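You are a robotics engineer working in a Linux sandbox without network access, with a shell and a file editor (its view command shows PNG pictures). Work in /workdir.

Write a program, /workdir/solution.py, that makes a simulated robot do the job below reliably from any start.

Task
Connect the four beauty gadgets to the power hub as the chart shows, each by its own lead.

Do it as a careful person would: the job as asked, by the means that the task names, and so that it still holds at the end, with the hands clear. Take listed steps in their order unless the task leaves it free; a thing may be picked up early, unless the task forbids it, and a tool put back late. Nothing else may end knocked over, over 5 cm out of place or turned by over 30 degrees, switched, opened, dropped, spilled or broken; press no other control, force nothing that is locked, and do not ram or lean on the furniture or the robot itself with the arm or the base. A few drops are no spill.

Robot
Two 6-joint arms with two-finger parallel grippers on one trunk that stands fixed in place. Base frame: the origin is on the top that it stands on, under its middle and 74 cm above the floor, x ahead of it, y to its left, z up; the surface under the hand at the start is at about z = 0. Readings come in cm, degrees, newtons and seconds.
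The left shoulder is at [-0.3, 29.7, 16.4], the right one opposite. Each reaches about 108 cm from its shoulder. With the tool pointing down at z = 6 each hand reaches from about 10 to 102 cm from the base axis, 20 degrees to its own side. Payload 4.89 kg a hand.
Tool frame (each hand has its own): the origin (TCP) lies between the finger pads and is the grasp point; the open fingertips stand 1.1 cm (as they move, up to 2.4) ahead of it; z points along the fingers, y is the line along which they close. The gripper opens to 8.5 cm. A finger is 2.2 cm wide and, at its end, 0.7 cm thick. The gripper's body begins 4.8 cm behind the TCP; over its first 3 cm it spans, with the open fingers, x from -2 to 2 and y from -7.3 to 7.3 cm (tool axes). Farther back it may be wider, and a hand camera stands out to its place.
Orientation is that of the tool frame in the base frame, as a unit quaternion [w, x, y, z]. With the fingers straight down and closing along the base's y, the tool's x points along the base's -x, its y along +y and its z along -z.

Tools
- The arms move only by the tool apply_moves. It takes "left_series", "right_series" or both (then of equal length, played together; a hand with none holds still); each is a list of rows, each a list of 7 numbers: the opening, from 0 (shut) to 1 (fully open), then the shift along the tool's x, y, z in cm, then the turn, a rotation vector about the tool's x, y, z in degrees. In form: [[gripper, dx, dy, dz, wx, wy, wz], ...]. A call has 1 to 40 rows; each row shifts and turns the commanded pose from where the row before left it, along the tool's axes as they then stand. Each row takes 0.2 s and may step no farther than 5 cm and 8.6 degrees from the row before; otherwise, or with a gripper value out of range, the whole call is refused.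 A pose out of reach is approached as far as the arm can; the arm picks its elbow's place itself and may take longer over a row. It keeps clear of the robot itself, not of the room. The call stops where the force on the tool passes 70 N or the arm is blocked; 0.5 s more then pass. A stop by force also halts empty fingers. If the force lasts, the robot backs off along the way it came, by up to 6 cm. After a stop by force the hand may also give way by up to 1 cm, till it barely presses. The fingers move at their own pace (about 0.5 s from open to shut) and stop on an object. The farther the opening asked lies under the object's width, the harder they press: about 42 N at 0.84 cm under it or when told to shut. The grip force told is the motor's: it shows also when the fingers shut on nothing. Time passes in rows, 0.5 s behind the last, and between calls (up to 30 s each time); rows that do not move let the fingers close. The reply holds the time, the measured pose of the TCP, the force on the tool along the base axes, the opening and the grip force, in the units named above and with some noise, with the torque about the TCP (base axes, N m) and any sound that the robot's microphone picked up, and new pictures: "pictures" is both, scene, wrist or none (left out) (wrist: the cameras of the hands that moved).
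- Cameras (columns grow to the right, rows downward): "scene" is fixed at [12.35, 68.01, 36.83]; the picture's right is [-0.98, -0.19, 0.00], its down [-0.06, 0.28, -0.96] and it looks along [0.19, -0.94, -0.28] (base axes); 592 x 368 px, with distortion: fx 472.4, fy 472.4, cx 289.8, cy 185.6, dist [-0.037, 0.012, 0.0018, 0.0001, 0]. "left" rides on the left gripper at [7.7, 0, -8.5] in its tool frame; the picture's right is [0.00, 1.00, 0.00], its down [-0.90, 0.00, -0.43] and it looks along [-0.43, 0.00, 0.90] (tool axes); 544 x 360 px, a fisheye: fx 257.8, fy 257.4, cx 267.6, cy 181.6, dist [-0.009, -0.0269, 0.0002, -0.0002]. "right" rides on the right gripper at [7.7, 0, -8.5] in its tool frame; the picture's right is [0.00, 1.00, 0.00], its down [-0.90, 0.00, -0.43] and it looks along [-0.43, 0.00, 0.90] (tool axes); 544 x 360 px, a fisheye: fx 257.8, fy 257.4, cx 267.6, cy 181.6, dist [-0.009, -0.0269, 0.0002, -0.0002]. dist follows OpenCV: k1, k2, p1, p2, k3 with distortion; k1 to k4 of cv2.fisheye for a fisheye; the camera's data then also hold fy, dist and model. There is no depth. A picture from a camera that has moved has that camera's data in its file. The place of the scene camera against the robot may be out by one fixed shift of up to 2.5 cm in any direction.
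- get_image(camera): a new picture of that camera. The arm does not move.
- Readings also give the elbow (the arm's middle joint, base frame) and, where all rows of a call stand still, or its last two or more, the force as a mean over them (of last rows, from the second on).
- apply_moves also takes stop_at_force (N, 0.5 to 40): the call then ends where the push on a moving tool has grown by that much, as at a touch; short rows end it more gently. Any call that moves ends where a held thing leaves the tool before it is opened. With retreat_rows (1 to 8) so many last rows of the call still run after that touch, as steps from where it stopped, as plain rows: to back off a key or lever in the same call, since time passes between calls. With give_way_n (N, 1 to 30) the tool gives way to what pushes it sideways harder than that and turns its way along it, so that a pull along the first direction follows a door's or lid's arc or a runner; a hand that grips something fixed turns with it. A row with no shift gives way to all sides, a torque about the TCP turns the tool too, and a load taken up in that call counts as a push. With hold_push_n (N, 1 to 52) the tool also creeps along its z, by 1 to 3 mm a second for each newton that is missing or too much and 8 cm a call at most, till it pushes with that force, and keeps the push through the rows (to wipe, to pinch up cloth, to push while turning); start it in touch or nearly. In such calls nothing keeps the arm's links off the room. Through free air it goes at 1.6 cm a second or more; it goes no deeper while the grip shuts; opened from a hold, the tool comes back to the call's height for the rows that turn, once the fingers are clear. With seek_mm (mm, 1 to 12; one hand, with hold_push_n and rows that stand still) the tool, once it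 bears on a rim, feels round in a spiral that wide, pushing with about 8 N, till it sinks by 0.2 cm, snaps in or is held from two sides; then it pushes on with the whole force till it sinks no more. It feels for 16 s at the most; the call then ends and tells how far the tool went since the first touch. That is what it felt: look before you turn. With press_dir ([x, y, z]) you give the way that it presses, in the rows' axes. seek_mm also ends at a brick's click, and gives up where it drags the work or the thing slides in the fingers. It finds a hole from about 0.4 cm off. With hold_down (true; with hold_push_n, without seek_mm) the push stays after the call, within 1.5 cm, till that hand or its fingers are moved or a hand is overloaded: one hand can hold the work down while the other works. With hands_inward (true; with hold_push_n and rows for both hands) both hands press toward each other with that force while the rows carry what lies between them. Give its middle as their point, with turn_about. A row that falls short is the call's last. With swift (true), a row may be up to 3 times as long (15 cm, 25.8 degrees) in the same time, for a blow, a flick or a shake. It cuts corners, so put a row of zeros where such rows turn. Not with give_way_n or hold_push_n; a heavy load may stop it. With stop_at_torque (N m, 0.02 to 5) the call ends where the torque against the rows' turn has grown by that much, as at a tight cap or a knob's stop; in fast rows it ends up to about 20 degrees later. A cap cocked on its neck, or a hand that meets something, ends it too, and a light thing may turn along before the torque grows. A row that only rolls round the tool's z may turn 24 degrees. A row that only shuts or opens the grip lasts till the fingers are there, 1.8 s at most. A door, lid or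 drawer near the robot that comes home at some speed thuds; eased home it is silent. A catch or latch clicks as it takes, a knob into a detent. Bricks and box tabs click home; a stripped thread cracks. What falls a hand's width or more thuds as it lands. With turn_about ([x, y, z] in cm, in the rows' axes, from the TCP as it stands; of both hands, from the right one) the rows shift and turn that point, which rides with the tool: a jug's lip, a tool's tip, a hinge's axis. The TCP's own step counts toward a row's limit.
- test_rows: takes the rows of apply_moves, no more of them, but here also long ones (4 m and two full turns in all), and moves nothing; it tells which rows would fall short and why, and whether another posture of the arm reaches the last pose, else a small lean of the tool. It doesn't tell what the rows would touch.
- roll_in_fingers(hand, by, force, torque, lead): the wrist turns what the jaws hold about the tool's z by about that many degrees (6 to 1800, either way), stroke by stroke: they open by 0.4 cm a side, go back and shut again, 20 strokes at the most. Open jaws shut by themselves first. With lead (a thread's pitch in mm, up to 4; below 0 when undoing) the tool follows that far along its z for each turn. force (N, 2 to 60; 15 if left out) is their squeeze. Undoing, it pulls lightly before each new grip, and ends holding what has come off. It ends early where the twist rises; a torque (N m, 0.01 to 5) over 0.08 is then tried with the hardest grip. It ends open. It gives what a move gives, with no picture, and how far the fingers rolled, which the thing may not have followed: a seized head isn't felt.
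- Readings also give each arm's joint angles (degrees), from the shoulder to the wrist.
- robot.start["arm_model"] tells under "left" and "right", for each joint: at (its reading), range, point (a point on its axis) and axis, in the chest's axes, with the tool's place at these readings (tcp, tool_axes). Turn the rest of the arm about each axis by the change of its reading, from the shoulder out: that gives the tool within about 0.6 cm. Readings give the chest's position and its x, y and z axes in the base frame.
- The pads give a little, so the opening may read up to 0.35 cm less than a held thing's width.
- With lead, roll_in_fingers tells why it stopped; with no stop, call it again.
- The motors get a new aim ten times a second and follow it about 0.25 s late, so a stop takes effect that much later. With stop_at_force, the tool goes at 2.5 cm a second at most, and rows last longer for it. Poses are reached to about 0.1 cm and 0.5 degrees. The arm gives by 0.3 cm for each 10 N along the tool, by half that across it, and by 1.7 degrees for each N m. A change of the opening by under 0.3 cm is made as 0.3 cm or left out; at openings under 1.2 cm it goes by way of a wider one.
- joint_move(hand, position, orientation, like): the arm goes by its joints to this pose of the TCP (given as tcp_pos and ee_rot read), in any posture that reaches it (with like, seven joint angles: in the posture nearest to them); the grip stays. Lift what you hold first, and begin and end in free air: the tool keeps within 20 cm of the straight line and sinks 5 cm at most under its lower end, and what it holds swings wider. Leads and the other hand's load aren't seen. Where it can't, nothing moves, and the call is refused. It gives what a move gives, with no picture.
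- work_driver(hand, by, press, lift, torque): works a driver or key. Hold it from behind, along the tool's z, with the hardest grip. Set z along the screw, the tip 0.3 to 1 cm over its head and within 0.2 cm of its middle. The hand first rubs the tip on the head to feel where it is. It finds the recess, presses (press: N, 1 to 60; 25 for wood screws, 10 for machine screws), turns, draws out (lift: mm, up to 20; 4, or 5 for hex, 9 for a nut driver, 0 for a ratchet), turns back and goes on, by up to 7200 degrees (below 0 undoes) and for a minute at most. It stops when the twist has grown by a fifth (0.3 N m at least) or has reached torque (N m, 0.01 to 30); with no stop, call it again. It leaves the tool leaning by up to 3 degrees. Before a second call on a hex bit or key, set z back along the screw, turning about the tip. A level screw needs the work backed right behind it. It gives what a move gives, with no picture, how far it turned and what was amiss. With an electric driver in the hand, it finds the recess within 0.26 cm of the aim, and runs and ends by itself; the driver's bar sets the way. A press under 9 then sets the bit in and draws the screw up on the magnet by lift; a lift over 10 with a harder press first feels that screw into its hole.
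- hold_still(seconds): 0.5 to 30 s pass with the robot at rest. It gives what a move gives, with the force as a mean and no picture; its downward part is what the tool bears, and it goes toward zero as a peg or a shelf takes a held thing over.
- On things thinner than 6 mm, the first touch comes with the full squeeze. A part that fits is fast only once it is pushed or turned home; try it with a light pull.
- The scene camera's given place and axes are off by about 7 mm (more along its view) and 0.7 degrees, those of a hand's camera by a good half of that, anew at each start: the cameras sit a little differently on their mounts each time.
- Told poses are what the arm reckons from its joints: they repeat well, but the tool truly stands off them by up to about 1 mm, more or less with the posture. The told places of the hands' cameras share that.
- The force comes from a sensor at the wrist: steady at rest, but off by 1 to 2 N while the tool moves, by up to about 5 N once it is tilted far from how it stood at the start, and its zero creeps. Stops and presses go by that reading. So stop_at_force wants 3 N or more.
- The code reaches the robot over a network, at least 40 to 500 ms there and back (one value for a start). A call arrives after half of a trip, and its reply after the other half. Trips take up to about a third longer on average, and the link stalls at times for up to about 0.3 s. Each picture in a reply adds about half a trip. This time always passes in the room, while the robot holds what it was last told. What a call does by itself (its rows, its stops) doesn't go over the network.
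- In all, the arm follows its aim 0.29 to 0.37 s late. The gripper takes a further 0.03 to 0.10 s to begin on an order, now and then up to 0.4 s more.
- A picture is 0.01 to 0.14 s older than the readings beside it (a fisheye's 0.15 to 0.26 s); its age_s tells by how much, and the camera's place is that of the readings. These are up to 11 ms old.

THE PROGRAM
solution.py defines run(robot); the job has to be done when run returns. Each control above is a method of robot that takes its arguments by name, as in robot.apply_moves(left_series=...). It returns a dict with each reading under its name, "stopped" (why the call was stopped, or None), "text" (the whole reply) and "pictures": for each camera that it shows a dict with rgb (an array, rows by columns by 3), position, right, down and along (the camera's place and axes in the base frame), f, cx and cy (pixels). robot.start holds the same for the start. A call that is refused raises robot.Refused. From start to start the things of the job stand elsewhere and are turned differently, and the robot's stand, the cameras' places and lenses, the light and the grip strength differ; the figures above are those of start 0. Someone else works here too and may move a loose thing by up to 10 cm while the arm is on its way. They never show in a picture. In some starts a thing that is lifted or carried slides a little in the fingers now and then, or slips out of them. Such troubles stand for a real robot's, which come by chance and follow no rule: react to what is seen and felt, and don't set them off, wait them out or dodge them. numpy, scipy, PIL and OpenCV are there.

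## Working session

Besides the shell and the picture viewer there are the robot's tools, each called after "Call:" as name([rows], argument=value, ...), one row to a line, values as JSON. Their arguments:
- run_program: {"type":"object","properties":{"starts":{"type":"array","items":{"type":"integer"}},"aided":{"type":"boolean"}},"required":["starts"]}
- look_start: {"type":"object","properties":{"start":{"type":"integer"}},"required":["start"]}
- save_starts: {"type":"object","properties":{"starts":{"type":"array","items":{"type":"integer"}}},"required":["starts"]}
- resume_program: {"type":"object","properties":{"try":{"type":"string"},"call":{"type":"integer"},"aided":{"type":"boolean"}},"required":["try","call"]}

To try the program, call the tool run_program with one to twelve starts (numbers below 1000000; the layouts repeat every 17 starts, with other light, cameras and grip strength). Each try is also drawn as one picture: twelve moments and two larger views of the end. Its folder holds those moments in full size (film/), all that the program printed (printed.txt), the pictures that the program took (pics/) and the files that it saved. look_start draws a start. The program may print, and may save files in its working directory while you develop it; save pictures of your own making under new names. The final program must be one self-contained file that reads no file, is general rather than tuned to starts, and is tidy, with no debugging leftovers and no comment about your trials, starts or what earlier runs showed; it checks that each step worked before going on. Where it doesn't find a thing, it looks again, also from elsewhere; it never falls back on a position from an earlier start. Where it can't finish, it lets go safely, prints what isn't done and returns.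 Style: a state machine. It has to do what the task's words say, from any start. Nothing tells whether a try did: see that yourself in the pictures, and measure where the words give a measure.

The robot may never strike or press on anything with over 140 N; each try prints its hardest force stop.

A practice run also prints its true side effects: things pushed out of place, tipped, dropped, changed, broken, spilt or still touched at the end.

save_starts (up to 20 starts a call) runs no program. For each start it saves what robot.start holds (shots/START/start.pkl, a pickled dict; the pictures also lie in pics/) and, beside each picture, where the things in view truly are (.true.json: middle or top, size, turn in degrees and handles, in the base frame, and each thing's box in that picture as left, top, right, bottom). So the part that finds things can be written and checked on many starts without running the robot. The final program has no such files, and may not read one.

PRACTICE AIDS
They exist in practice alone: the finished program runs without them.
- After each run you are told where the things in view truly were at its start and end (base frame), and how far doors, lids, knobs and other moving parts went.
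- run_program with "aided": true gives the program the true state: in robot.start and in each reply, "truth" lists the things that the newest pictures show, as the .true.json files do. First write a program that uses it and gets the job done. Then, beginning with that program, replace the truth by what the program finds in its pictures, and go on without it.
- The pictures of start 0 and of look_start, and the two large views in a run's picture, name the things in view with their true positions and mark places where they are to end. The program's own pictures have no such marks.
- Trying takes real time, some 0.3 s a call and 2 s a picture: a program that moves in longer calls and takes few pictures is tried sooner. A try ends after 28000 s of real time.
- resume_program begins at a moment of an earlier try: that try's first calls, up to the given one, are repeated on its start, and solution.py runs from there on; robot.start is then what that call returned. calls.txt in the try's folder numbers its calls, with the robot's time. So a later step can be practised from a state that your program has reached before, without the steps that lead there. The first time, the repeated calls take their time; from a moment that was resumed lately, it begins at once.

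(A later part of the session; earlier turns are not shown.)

```bash
cd /workdir && ls && wc -l src/*.py && cat src/00_head.py src/05_debug.py src/10_camera.py
```

```text
dev
pics
runs
shots
solution.py
src
start0
view
   38 src/00_head.py
    8 src/05_debug.py
  182 src/10_camera.py
  213 src/20_plugs.py
  117 src/30_devices.py
  132 src/40_hand.py
  394 src/50_job.py
 1084 total
"""Connects the four beauty gadgets to the power hub as the chart shows."""
from collections import namedtuple

import cv2
import numpy as np
from scipy import ndimage
from scipy.optimize import least_squares
from scipy.spatial.transform import Rotation

# The gripper (cm).
FINGER_HALF_WIDTH = 1.1
FINGER_THICK = 0.7
OPEN_TIP = 1.1
SHUT_TIP = 2.4
FULL_OPENING = 8.5

# A plug is a metal tip, a body and a strain relief; its origin is the middle of the body's front (cm).
Kind = namedtuple("Kind", "name width height body tip relief socket_width socket_height")
BARREL = Kind("barrel", 1.2, 1.2, 2.6, 1.0, 1.0, 0.65, 0.65)
USB_A = Kind("USB-A", 1.8, 1.0, 2.55, 0.95, 1.0, 1.35, 0.6)
USB_C = Kind("USB-C", 1.4, 0.9, 2.5, 0.7, 1.0, 0.95, 0.35)
RELIEF_RADII = (0.38, 0.24)

# The devices: the base's width and hue (log red/green, log blue/green, against the table), the whole
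# height, how far behind the face the upper part begins, the bay's place to the left of the hub's,
# and the ports (place to the left of the face's middle, kind of plug).
Model = namedtuple("Model", "name width hue height set_back bay ports")
HUB = Model("power hub", 15.6, (-0.09, 0.19), 6.2, 0.0, 0.0,
            ((5.4, BARREL), (1.8, USB_A), (-1.8, BARREL), (-5.4, USB_A)))
MIRROR = Model("lit mirror", 9.8, (-0.09, 0.16), 20.9, 4.0, 24.3, ((0.0, BARREL),))
DRILL = Model("nail drill", 8.8, (0.30, 0.29), 18.8, 4.0, 13.7, ((0.0, BARREL),))
WARMER = Model("wax warmer", 9.2, (0.07, 0.54), 12.5, 0.8, -13.9, ((0.0, USB_C),))
WASHER = Model("brush washer", 9.2, (-0.59, 0.04), 14.2, 1.0, -24.5, ((0.0, USB_C),))
MODELS = (HUB, MIRROR, DRILL, WARMER, WASHER)
BASE_DEPTH, BASE_HEIGHT, PORT_HEIGHT = 10.0, 6.2, 2.96

# The chart: for each of the hub's ports, the lead and the gadget.
CHART = (("red", MIRROR), ("blue", WARMER), ("black", DRILL), ("yellow", WASHER))
import pickle  #DBG
_N = [0]  #DBG
_LOG = lambda: open("log.txt", "a")  #DBG
def trace(*a): print(f"[{_N[0]}]", *[np.round(x, 2).tolist() if isinstance(x, (np.ndarray, float, np.floating)) else x for x in a], file=_LOG(), flush=True)  #DBG
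def keep(v):  #DBG
    _N[0] += 1  #DBG
    d = dict(v.__dict__); d["rgb"] = v.rgb.astype(np.uint8); d["camera"] = dict(v.camera.__dict__)  #DBG
    pickle.dump(d, open(f"v{_N[0]:03d}.pkl", "wb"))  #DBG
# ---------------------------------------------------------------- geometry and pictures

DOWN = np.diag([-1.0, 1.0, -1.0])
UP = np.array([0.0, 0.0, 1.0])


def attitude(yaw, pitch=0.0, roll=0.0):
    """Axes of a thing whose x points `yaw` degrees to the left and `pitch` degrees upward."""
    return Rotation.from_euler("ZYX", [yaw, -pitch, roll], degrees=True).as_matrix()


def tool_axes(yaw, lean):
    """Tool axes with the fingers down, leaning `lean` degrees toward the heading `yaw`."""
    return attitude(yaw, lean) @ DOWN


def heading(yaw):
    return attitude(yaw)[:, 0]


def yaw_of(direction):
    return float(np.degrees(np.arctan2(direction[1], direction[0])))


def wrap(angle):
    return (angle + 180.0) % 360.0 - 180.0


def turned(rotvec):
    return Rotation.from_rotvec(rotvec).as_matrix()


def rotvec_of(axes):
    return Rotation.from_matrix(axes).as_rotvec()


def axes_of(quaternion):
    return Rotation.from_quat(np.roll(quaternion, -1)).as_matrix()


def blur(image, sigma):
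    return cv2.GaussianBlur(image, (0, 0), sigma)


def sample(image, pixels):
    """The image's values at sub-pixel places, given as a rows x columns x 2 array."""
    pixels = pixels.astype(np.float32)
    return cv2.remap(image, pixels[..., 0], pixels[..., 1], cv2.INTER_LINEAR)


def picture_axes(picture):
    left, _, right = np.linalg.svd(np.column_stack([picture[k] for k in ("right", "down", "along")]))
    return left @ right


class Camera:
    """The hand's camera: its place in the tool frame, as told and as calibrated, and its colour cast."""

    def __init__(self, reading, side):
        axes, picture = axes_of(reading[side + "_ee_rot"]), reading["pictures"][side]
        self.told_place = axes.T @ (np.asarray(picture["position"]) - reading[side + "_tcp_pos"])
        self.told_axes = axes.T @ picture_axes(picture)
        self.error = np.zeros(6)
        self.table_colour = np.ones(3, np.float32)

    def pose(self):
        return self.told_place + self.error[:3], self.told_axes @ turned(np.radians(self.error[3:]))


class View:
    """A picture of the hand's fisheye camera, with the tool's pose at that moment."""

    def __init__(self, picture, camera, opening):
        self.rgb = np.asarray(picture["rgb"], np.float32)
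        self.focal = np.array([picture["f"], picture["fy"]])
        self.middle = np.array([picture["cx"], picture["cy"]])
        self.dist = np.asarray(picture["dist"], float)
        self.camera, self.opening = camera, opening
        self.axes = picture_axes(picture) @ camera.told_axes.T
        self.tcp = np.asarray(picture["position"]) - self.axes @ camera.told_place

    def eye(self):
        return self.tcp + self.axes @ self.camera.pose()[0]

    def bent(self, angle):
        k, square = self.dist, angle * angle
        return angle * (1 + square * (k[0] + square * (k[1] + square * (k[2] + square * k[3]))))

    def project_tool(self, points):
        place, axes = self.camera.pose()
        seen = (np.asarray(points) - place) @ axes
        radius = np.hypot(seen[..., 0], seen[..., 1]) + 1e-9
        angle = np.minimum(np.arctan2(radius, seen[..., 2]), 1.4)
        return seen[..., :2] * (self.bent(angle) / radius)[..., None] * self.focal + self.middle

    def project(self, points):
        return self.project_tool((np.asarray(points) - self.tcp) @ self.axes)

    def ray(self, pixels):
        flat = (np.asarray(pixels, float) - self.middle) / self.focal
        radius = np.linalg.norm(flat, axis=-1, keepdims=True) + 1e-9
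        angle = radius
        for _ in range(8):
            angle = angle + radius - self.bent(angle)
        seen = np.concatenate([flat / radius * np.sin(angle), np.cos(angle)], -1)
        return seen @ (self.axes @ self.camera.pose()[1]).T

    def tints(self, points):
        """The colours at these points, as multiples of the table's colour."""
        return sample(self.rgb, self.project(points)) / self.camera.table_colour

    def sees(self, points):
        """Which points lie in the picture and are not behind the gripper."""
        place = self.camera.pose()[0]
        rays = (np.asarray(points) - self.tcp) @ self.axes - place
        level = place + rays * ((OPEN_TIP - place[2]) / np.maximum(rays[..., 2:], 1e-3))
        between = (np.abs(level[..., 1]) < self.opening / 2 - 0.4) & (level[..., 0] > -7)
        offset = self.project(points) - self.middle
        inside = (np.hypot(offset[..., 0], offset[..., 1]) < 240) & (np.abs(offset[..., 1]) < 172)
        return inside & (between | (level[..., 0] > FINGER_HALF_WIDTH + 0.4))

    def at_height(self, pixels, height):
        ray, eye = self.ray(pixels), self.eye()
        return eye + ray * ((height - eye[2]) / ray[..., 2:])


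# ---------------------------------------------------------------- calibration on the fingertips

def fingertip_edges(opening):
    """Points on the edges of the open pads (tool frame), and beside each a point on its brighter side."""
    inner, far, near, tip, root = opening / 2 - 0.133, -0.84, 1.045, 0.8, -2.617
    rubber, outer = inner + 0.303, inner + 0.818
    edges = [((far, inner, tip - 0.3), (far, inner, tip - 2.0), (0, -1, 0), 8),
             ((far + 0.3, inner, tip), (near - 0.3, inner, tip), (0, -1, 0), 8),
             ((near, inner + 0.05, tip), (near, inner + 0.2, tip), (0, 0, 1), 6),
             ((near, rubber, tip - 0.3), (near, rubber, root + 0.3), (0, 1, 0), 10),
             ((near, outer, tip - 1.1), (near, outer, root + 0.3), (0, -1, 0), 10),
             ((near, rubber + 0.1, root), (near, outer - 0.1, root), (0, 0, 1), 5)]
    points, ahead, bright = [], [], []
    for mirror in (np.array([1, 1, 1]), np.array([1, -1, 1])):
        for start, end, side, count in edges:
            line = np.linspace(start, end, count)
            points.append(line * mirror)
            ahead.append((line + 0.02 * np.subtract(end, start)) * mirror)
            bright.append((line + 0.05 * np.array(side)) * mirror)
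    return np.vstack(points), np.vstack(ahead), np.vstack(bright)


def calibrate(views):
    """Corrects the camera's mount so that the open fingertips show where they are. Returns the misfit (px)."""
    view, camera = views[0], views[0].camera
    grey = np.median([v.rgb.mean(2) for v in views], axis=0).astype(np.float32)
    points, ahead, bright = fingertip_edges(view.opening)
    camera.error = np.zeros(6)
    pixels = view.project_tool(points)
    normal = (view.project_tool(ahead) - pixels) @ np.array([[0.0, 1.0], [-1.0, 0.0]])
    normal /= np.linalg.norm(normal, axis=1, keepdims=True)
    normal *= np.sign(np.sum(normal * (view.project_tool(bright) - pixels), 1))[:, None]

    def slopes(image, places):
        return sample(image, places + 0.7 * normal) - sample(image, places - 0.7 * normal)

    def placed(error):
        camera.error = np.asarray(error, float)
        return view.project_tool(points)

    soft, steps = blur(np.log(grey + 10), 1.3), np.arange(-1.1, 1.11, 0.1)
    trials = [(x, y, z, 0, 0, 0) for x in steps for y in steps for z in steps]
    scores = np.clip(slopes(soft, np.array([placed(t) for t in trials])), -0.12, 0.12).sum(1)
    error = np.array(trials[int(np.argmax(scores))], float)
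    sharp, reach = blur(grey, 0.6), np.linspace(-2.5, 2.5, 21)
    for _ in range(3):
        pixels = placed(error)
        slope = slopes(sharp, pixels + reach[:, None, None] * normal)
        weight = np.maximum(slope - 0.5 * np.maximum(slope.max(0), 0), 1e-6)
        found = pixels + normal * ((weight * reach[:, None]).sum(0) / weight.sum(0))[:, None]

        def misfit(e):
            return np.concatenate([np.sum((placed(e) - found) * normal, 1), e[:3] / 0.5, e[3:] / 0.3])

        error = least_squares(misfit, error, loss="soft_l1", f_scale=0.4).x
    return float(np.median(np.abs(misfit(error)[:-6])))
```

```bash
cd /workdir && cat src/20_plugs.py src/30_devices.py
```

```text
# ---------------------------------------------------------------- finding plugs and cords

CELL = 0.1


def grid(xs, ys):
    return np.meshgrid(xs, ys, indexing="ij")


def learn_table_colour(views):
    """Takes the table's colour from views that look straight down on it."""
    across, along = grid(np.arange(-8, 8, 0.4), np.arange(-8, 8, 0.4))
    patch = np.stack([across, along, 0 * along], -1)
    colours = [sample(v.rgb, v.project(patch + v.eye() * [1, 1, 0])).reshape(-1, 3) for v in views]
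    views[0].camera.table_colour = np.median(np.vstack(colours), 0).astype(np.float32)


def paint(tints, colour):
    """A measure that rises by about 1 from the bare table, lit or shaded, to a lead of this colour."""
    red, green, blue = np.moveaxis(np.log(tints + 0.03), -1, 0)
    if colour == "red":
        return np.clip((red - green) / 0.8, 0, 1)
    if colour == "blue":
        return np.clip((blue - red) / 1.0, 0, 1)
    if colour == "yellow":
        return np.clip((green - blue) / 0.7, 0, 1)
    return -np.maximum(np.maximum(red, green), blue - 0.2) / 0.7


class Plan:
    """A view redrawn as a map of the table, with the places where each lead's colour shows."""

    def __init__(self, view, middle, reach, front, height=0.6):
        self.low = np.asarray(middle[:2], float) - reach
        self.view, self.height = view, height
        xs, ys = grid(*(low + np.arange(0, 2 * reach, CELL) for low in self.low))
        self.points = np.stack([xs, ys, np.full_like(xs, height)], -1)
        self.seen = view.sees(self.points) & (xs < front)
        tints = view.tints(self.points) + 0.02
        red, green, blue = np.moveaxis(tints, -1, 0)
        light = np.maximum(red, green)
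        around = cv2.morphologyEx(blur(light, 1.5), cv2.MORPH_CLOSE, np.ones((33, 33), np.uint8))
        masks = {"red": (red > 1.45 * green) & (red > 1.25 * blue),
                 "blue": (blue > 1.4 * green) & (green > 1.1 * red),
                 "yellow": (blue < 0.72 * green) & (red < 1.4 * green)}
        coloured = ndimage.binary_dilation(masks["red"] | masks["blue"] | masks["yellow"])
        masks["black"] = (light < 0.62 * around) & (blue < 0.85 * around) & ~coloured
        self.masks = {colour: (mask & self.seen).astype(np.float32) for colour, mask in masks.items()}
        self.leads = np.max(list(self.masks.values()), 0)

    def at(self, image, points):
        return sample(image, (points[..., 1::-1] - self.low[::-1]) / CELL)

    def plug_guesses(self, colour):
        """The places (middle of the body) and headings that look like a plug, the best first."""
        own = self.masks[colour]
        likely = own + 0.6 * (self.leads - own)
        thick = blur(own, 3.5)
        thick[1::2], thick[:, 1::2] = 0, 0
        places = self.points[thick > 0.55][:4000]
        if not len(places):
            return []
        zones = [(likely, 1.0, np.linspace(-1.15, 1.15, 7), (-0.4, 0, 0.4)),
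                 (likely, 0.4, (-1.6, -1.9, -2.2, -2.5), (0,)),
                 (own, -0.3, (1.6, 1.9), (-0.45, 0.45)),
                 (own, -0.4, (2.6, 2.9, 3.2), (-0.2, 0, 0.2)),
                 (own, -0.6, (-1, 0, 1), (-1.3, 1.3)),
                 (own, -0.3, (-1.8, -2.3), (-0.65, 0.65))]
        yaws = np.arange(-180, 180, 10)
        scores = np.zeros((len(places), len(yaws)))
        for image, weight, along, across in zones:
            zone = np.array([(x, y, 0) for x in along for y in across])
            for i, yaw in enumerate(yaws):
                scores[:, i] += weight * self.at(image, places[:, None] + zone @ attitude(yaw).T).mean(1)
        guesses, best = [], scores.max(1)
        while best.max() > 1.0 and len(guesses) < 5:
            i = int(np.argmax(best))
            yaw = float(yaws[np.argmax(scores[i])])
            guesses.append((places[i], yaw, float(best[i])))
            offset = (places - places[i]) @ attitude(yaw)
            best[(np.abs(offset[:, 0]) < 2.6) & (np.abs(offset[:, 1]) < 1.0)] = 0
        return guesses


def ring(x, radius):
    angles = np.linspace(0, 2 * np.pi, 20, endpoint=False)
    return np.column_stack([np.full(20, x), radius * np.cos(angles), radius * np.sin(angles)])


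def plug_parts(kind):
    """The corners of the body, less its rounded edges, and of the strain relief."""
    front, back, width, height = 0.0, -kind.body, kind.width - 0.1, kind.height - 0.07
    if kind is BARREL:
        body = np.vstack([ring(front, width / 2), ring(back, width / 2)])
    else:
        body = np.array([(x, y * width, z * height) for x in (front, back) for y in (-0.5, 0.5) for z in (-0.5, 0.5)])
    return body, np.vstack([ring(-kind.body, RELIEF_RADII[0]), ring(-kind.body - kind.relief, RELIEF_RADII[1])])


class Plug:
    """A plug's pose, and how well its outline fits the pictures."""

    def __init__(self, colour, kind, place, axes):
        self.colour, self.kind, self.place, self.axes = colour, kind, np.asarray(place, float), axes
        self.fit = self.sureness = 0.0
        self.in_hand, self.plan = False, None

    def copy(self):
        return Plug(self.colour, self.kind, self.place, self.axes)

    def at(self, along, across=0.0, up=0.0):
        return self.place + self.axes @ [along, across, up]

    def middle(self):
        return self.at(-self.kind.body / 2)

    def yaw(self):
        return yaw_of(self.axes[:, 0])

    def pitch(self):
        return float(np.degrees(np.arcsin(self.axes[2, 0])))

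    def outline(self, view):
        """Points on the outline (plug frame), their pixels and the outward normals there."""
        parts = plug_parts(self.kind)
        pixels = [view.project(self.place + part @ self.axes.T).astype(np.float32) for part in parts]
        orders = [cv2.convexHull(p, returnPoints=False)[:, 0] for p in pixels]
        points, normals = [], []
        for own, other in ((0, 1), (1, 0)):
            loop = np.append(orders[own], orders[own][0])
            sides = np.diff(pixels[own][loop], axis=0)
            lengths = np.linalg.norm(sides, axis=1) + 1e-6
            run = np.append(0, np.cumsum(lengths))
            for way in np.linspace(0, run[-1], 24 if own else 56, endpoint=False):
                i = int(np.searchsorted(run, way, "right")) - 1
                share = (way - run[i]) / lengths[i]
                point = parts[own][loop[i]] * (1 - share) + parts[own][loop[i + 1]] * share
                pixel = pixels[own][loop[i]] + share * sides[i]
                hidden = cv2.pointPolygonTest(pixels[other][orders[other]], tuple(map(float, pixel)), True) > -1.5
                hidden = hidden or self.in_hand and abs(point[1]) > self.kind.width / 2 - 0.2
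                if not hidden and point[0] > 0.1 - self.kind.body - self.kind.relief:
                    points.append(point)
                    normals.append(np.array([sides[i][1], -sides[i][0]]) / lengths[i])
        points = np.array(points)
        return points, view.project(self.place + points @ self.axes.T), np.array(normals)

    def edges(self, view, reach):
        """Where the picture shows the outline, within `reach` cm of where it is expected, and how surely."""
        points, pixels, normals = self.outline(view)
        reach = max(reach * view.focal[0] / np.linalg.norm(self.middle() - view.eye()), 1.5)
        steps = np.arange(-reach - 1, reach + 1, 0.25)[:, None]
        line = pixels + steps[..., None] * normals
        inner, outer = (sample(view.rgb, line + side * normals) / view.camera.table_colour for side in (-1, 1))
        drop = (paint(inner, self.colour) - paint(outer, self.colour)) * (1 - 0.35 * (steps / reach) ** 2)
        contrast = np.linalg.norm(inner - outer, axis=-1) * (np.abs(steps - steps[np.argmax(drop, 0), 0]) < 1.6)
        weight = np.maximum(contrast - 0.75 * contrast.max(0), 1e-9)
        found = pixels + normals * ((weight * steps).sum(0) / weight.sum(0))[:, None]
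        return points, found, normals, np.clip(drop.max(0) / 0.2 - 0.5, 0, 1)

    def refine(self, views, slack, reaches=(0.45, 0.3, 0.15)):
        """Fits the outline to the views. `slack`: how far off it may be along (cm) and about (degrees) its axes."""
        place, axes, pivot = self.place, self.axes, np.array([-self.kind.body / 2, 0, 0])
        change = np.zeros(6)

        def settle(change):
            self.axes = axes @ turned(np.radians(change[3:]))
            self.place = place + axes @ (pivot + change[:3]) - self.axes @ pivot

        def misfit(change):
            settle(change)
            gaps = [trust * np.sum((view.project(self.place + points @ self.axes.T) - found) * normals, 1)
                    for view, (points, found, normals, trust) in zip(views, edges)]
            return np.concatenate(gaps + [change / slack])

        for reach in reaches:
            edges = [self.edges(view, reach) for view in views]
            change = least_squares(misfit, change, loss="soft_l1", f_scale=0.4, max_nfev=12).x
            gaps = misfit(change)[:-6]
        trust = np.concatenate([edge[3] for edge in edges])
        self.fit = float(np.mean(trust * np.exp(-(gaps / (trust + 1e-3) / 0.9) ** 2)))
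        return self


# How far a plug may be from where it is thought to be: along (cm) and about (degrees) its own axes.
LYING = np.array([1.0, 1.0, 0.03, 1.0, 1.0, 20.0])
ON_EDGE = np.array([1.0, 0.03, 1.0, 1.0, 20.0, 1.0])
PROPPED = np.array([1.0, 0.5, 0.5, 8.0, 5.0, 5.0])
IN_HAND = np.array([0.02, 0.01, 0.5, 0.1, 2.0, 0.1])
SEATED = np.array([0.4, 0.4, 0.03, 1.0, 1.0, 5.0])


def lying_plug(view, colour, kind, middle, yaw):
    """The plug of this kind that best fits a guess, lying flat or standing on its edge."""
    front = middle * [1, 1, 0] + heading(yaw) * kind.body / 2
    plug = Plug(colour, kind, front + UP * kind.height / 2, attitude(yaw)).refine([view], LYING)
    if kind is not BARREL and plug.fit < 0.75:
        on_edge = Plug(colour, kind, front + UP * kind.width / 2, attitude(yaw, 0, 90)).refine([view], ON_EDGE)
        if on_edge.fit > plug.fit + 0.1:
            return on_edge
    return plug


def plugs_in(plan, colour, kinds):
    """The plugs of a colour that lie on the mapped part of the table."""
    plugs = []
    for middle, yaw, score in plan.plug_guesses(colour):
        plug = max((lying_plug(plan.view, colour, kind, middle, yaw) for kind in kinds), key=lambda p: p.fit)
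        plug.plan, plug.sureness = plan, plug.fit + score - 1.4
        if plan.view.sees(np.array([plug.at(1), plug.at(-4)])).all():
            plugs.append(plug)
    return plugs


# ---------------------------------------------------------------- finding devices and their ports

def hue_match(tints, model):
    """1 where the colour is the device's, 0 where it is not."""
    logs = np.log(tints + 0.02)
    gap = np.hypot(logs[..., 0] - logs[..., 1] - model.hue[0], logs[..., 2] - logs[..., 1] - model.hue[1])
    reach = 0.07 + 0.25 * np.hypot(*model.hue)
    return np.clip(2 * (1.25 - gap / reach), 0, 1) * (tints[..., 1] > 0.3)


def on_face(middle, yaw, across, up):
    """Points on an upright face that is seen when looking toward `yaw`."""
    across, up = grid(np.asarray(across, float), np.asarray(up, float))
    return middle + across[..., None] * attitude(yaw)[:, 1] + up[..., None] * UP


def port_near(view, place, yaw, kind, reach=(0.3, 0.3), window=(1.1, 0.65)):
    """The dark opening nearest in shape to a port, within `reach` of a place on a face. Also its likeness."""
    step = 0.04
    across, up = (step * np.arange(-round(half / step), round(half / step) + 1) for half in np.add(reach, window))
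    face = on_face(place, yaw, across, up)
    grey = view.tints(face).mean(-1)
    y, z = grid(*(step * np.arange(-round(half / step), round(half / step) + 1) for half in window))
    y, z = np.abs(y) / kind.socket_width * 2, np.abs(z) / kind.socket_height * 2
    shape = blur(((np.hypot(y, z) if kind is BARREL else np.maximum(y, z)) > 1).astype(np.float32), 2.0)
    likeness = cv2.matchTemplate(grey, shape, cv2.TM_CCOEFF_NORMED)
    i, j = np.unravel_index(np.argmax(likeness), likeness.shape)
    patch = np.s_[i:i + shape.shape[0], j:j + shape.shape[1]]
    bright, dark = np.median(grey[patch][shape > 0.9]), np.median(grey[patch][shape < 0.4])
    weight = np.clip((bright - grey[patch]) / max(bright - dark, 1e-3) - 0.3, 1e-6, 0.4) * (shape < 0.97) + 1e-9
    middle = (face[patch] * weight[..., None]).sum((0, 1)) / weight.sum()
    return middle, float(likeness[i, j]) if dark < 0.8 * bright else 0.0


class Device:
    """The hub or a gadget: the middle of its face at port height, and the heading into that face."""

    def __init__(self, model, place, yaw):
        self.model, self.place, self.yaw = model, np.asarray(place, float), yaw

    def at(self, depth=0.0, across=0.0, height=PORT_HEIGHT):
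        return self.place + attitude(self.yaw) @ [depth, across, height - PORT_HEIGHT]

    def port(self, number):
        return self.at(across=self.model.ports[number][0])

    def holds(self, points, margin):
        """Which points lie in the device, or within the margin of it."""
        depth, across, _ = np.moveaxis((points - self.place) @ attitude(self.yaw), -1, 0)
        top = np.where(depth > self.model.set_back - margin, self.model.height, BASE_HEIGHT)
        return ((depth > -margin) & (depth < BASE_DEPTH + margin)
                & (np.abs(across) < self.model.width / 2 + margin) & (points[..., 2] < top + margin))

    def likeness(self, view):
        """How well the device's colour fills its face and ends at the face's borders."""
        half = self.model.width / 2
        inside = on_face(self.place, self.yaw, np.linspace(0.9 - half, half - 0.9, 15), (-2.0, -0.9, 0.8, 2.3))
        beside = on_face(self.place, self.yaw, (-half - 0.5, half + 0.5), (-1.5, -0.5, 0.5))
        below = on_face(self.place, self.yaw, np.linspace(1 - half, half - 1, 9), (-PORT_HEIGHT - 0.7,))
        if view.sees(inside).mean() < 0.6:
            return 0.0
        filled = hue_match(view.tints(inside), self.model)[view.sees(inside)].mean()
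        return float(filled - 0.5 * hue_match(view.tints(beside), self.model).mean()
                     - hue_match(view.tints(below), self.model).mean())

    def squared_yaw(self, view):
        """The heading that makes the line where the face meets the table sharpest."""
        half, hue = self.model.width / 2 - 1.3, np.array(self.model.hue)
        across, ups = np.linspace(-half, half, 60), np.arange(-0.9, 0.9, 0.05) - PORT_HEIGHT
        yaws, sharpness = self.yaw + np.arange(-14, 14.1, 0.5), []
        for yaw in yaws:
            logs = np.log(view.tints(on_face(self.place, yaw, across, ups)) + 0.02)
            own = np.clip((logs[..., ::2] - logs[..., 1:2]) @ hue / (hue @ hue), -0.5, 1.5).mean(0)
            sharpness.append(np.sum((own[3:] - own[:-3]) ** 2))
        weight = np.maximum(sharpness - np.percentile(sharpness, 75), 1e-9)
        return float(weight @ yaws / weight.sum())


def dark_spots(view):
    """Where small dark spots in the picture would be if they were ports."""
    grey = blur(view.rgb.mean(2), 0.7)
    contrast = 1 - grey / (cv2.morphologyEx(grey, cv2.MORPH_CLOSE, np.ones((13, 13), np.uint8)) + 1)
    count, _, stats, middles = cv2.connectedComponentsWithStats((contrast > 0.22).astype(np.uint8))
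    small = (stats[:, cv2.CC_STAT_AREA] >= 4) & (stats[:, 2:4].max(1) < 30)
    spots = view.at_height(middles[small], PORT_HEIGHT)
    offset = spots - view.eye()
    return spots[view.sees(spots) & (offset[:, 0] > 10) & (np.linalg.norm(offset, axis=1) < 42)]


def find_device(views, model):
    """The device, if one of the views shows a free port in its face; else None."""
    best, best_score = None, 1.55
    for view in views:
        for spot in dark_spots(view):
            if hue_match(view.tints(on_face(spot, 0, (-1.4, -1.1, 1.1, 1.4), (-0.3, 0.3))), model).mean() < 0.5:
                continue
            for across, kind in model.ports:
                port, likeness = port_near(view, spot, 0.0, kind)
                if likeness < 0.6:
                    continue
                port = view.at_height(view.project(port), PORT_HEIGHT)
                aslant = abs(yaw_of(port - view.eye())) / 250
                for yaw in range(-40, 41, 4):
                    device = Device(model, port - across * attitude(yaw)[:, 1], float(yaw))
                    score = likeness + device.likeness(view) - aslant - abs(yaw) / 400
                    if score > best_score:
                        best, best_score = (view, device, port, across), score
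    if best is None:
        return None
    view, device, port, across = best
    for _ in range(2):
        device.yaw = device.squared_yaw(view)
        device.place = port - across * attitude(device.yaw)[:, 1]
    device.score = best_score
    return device
```

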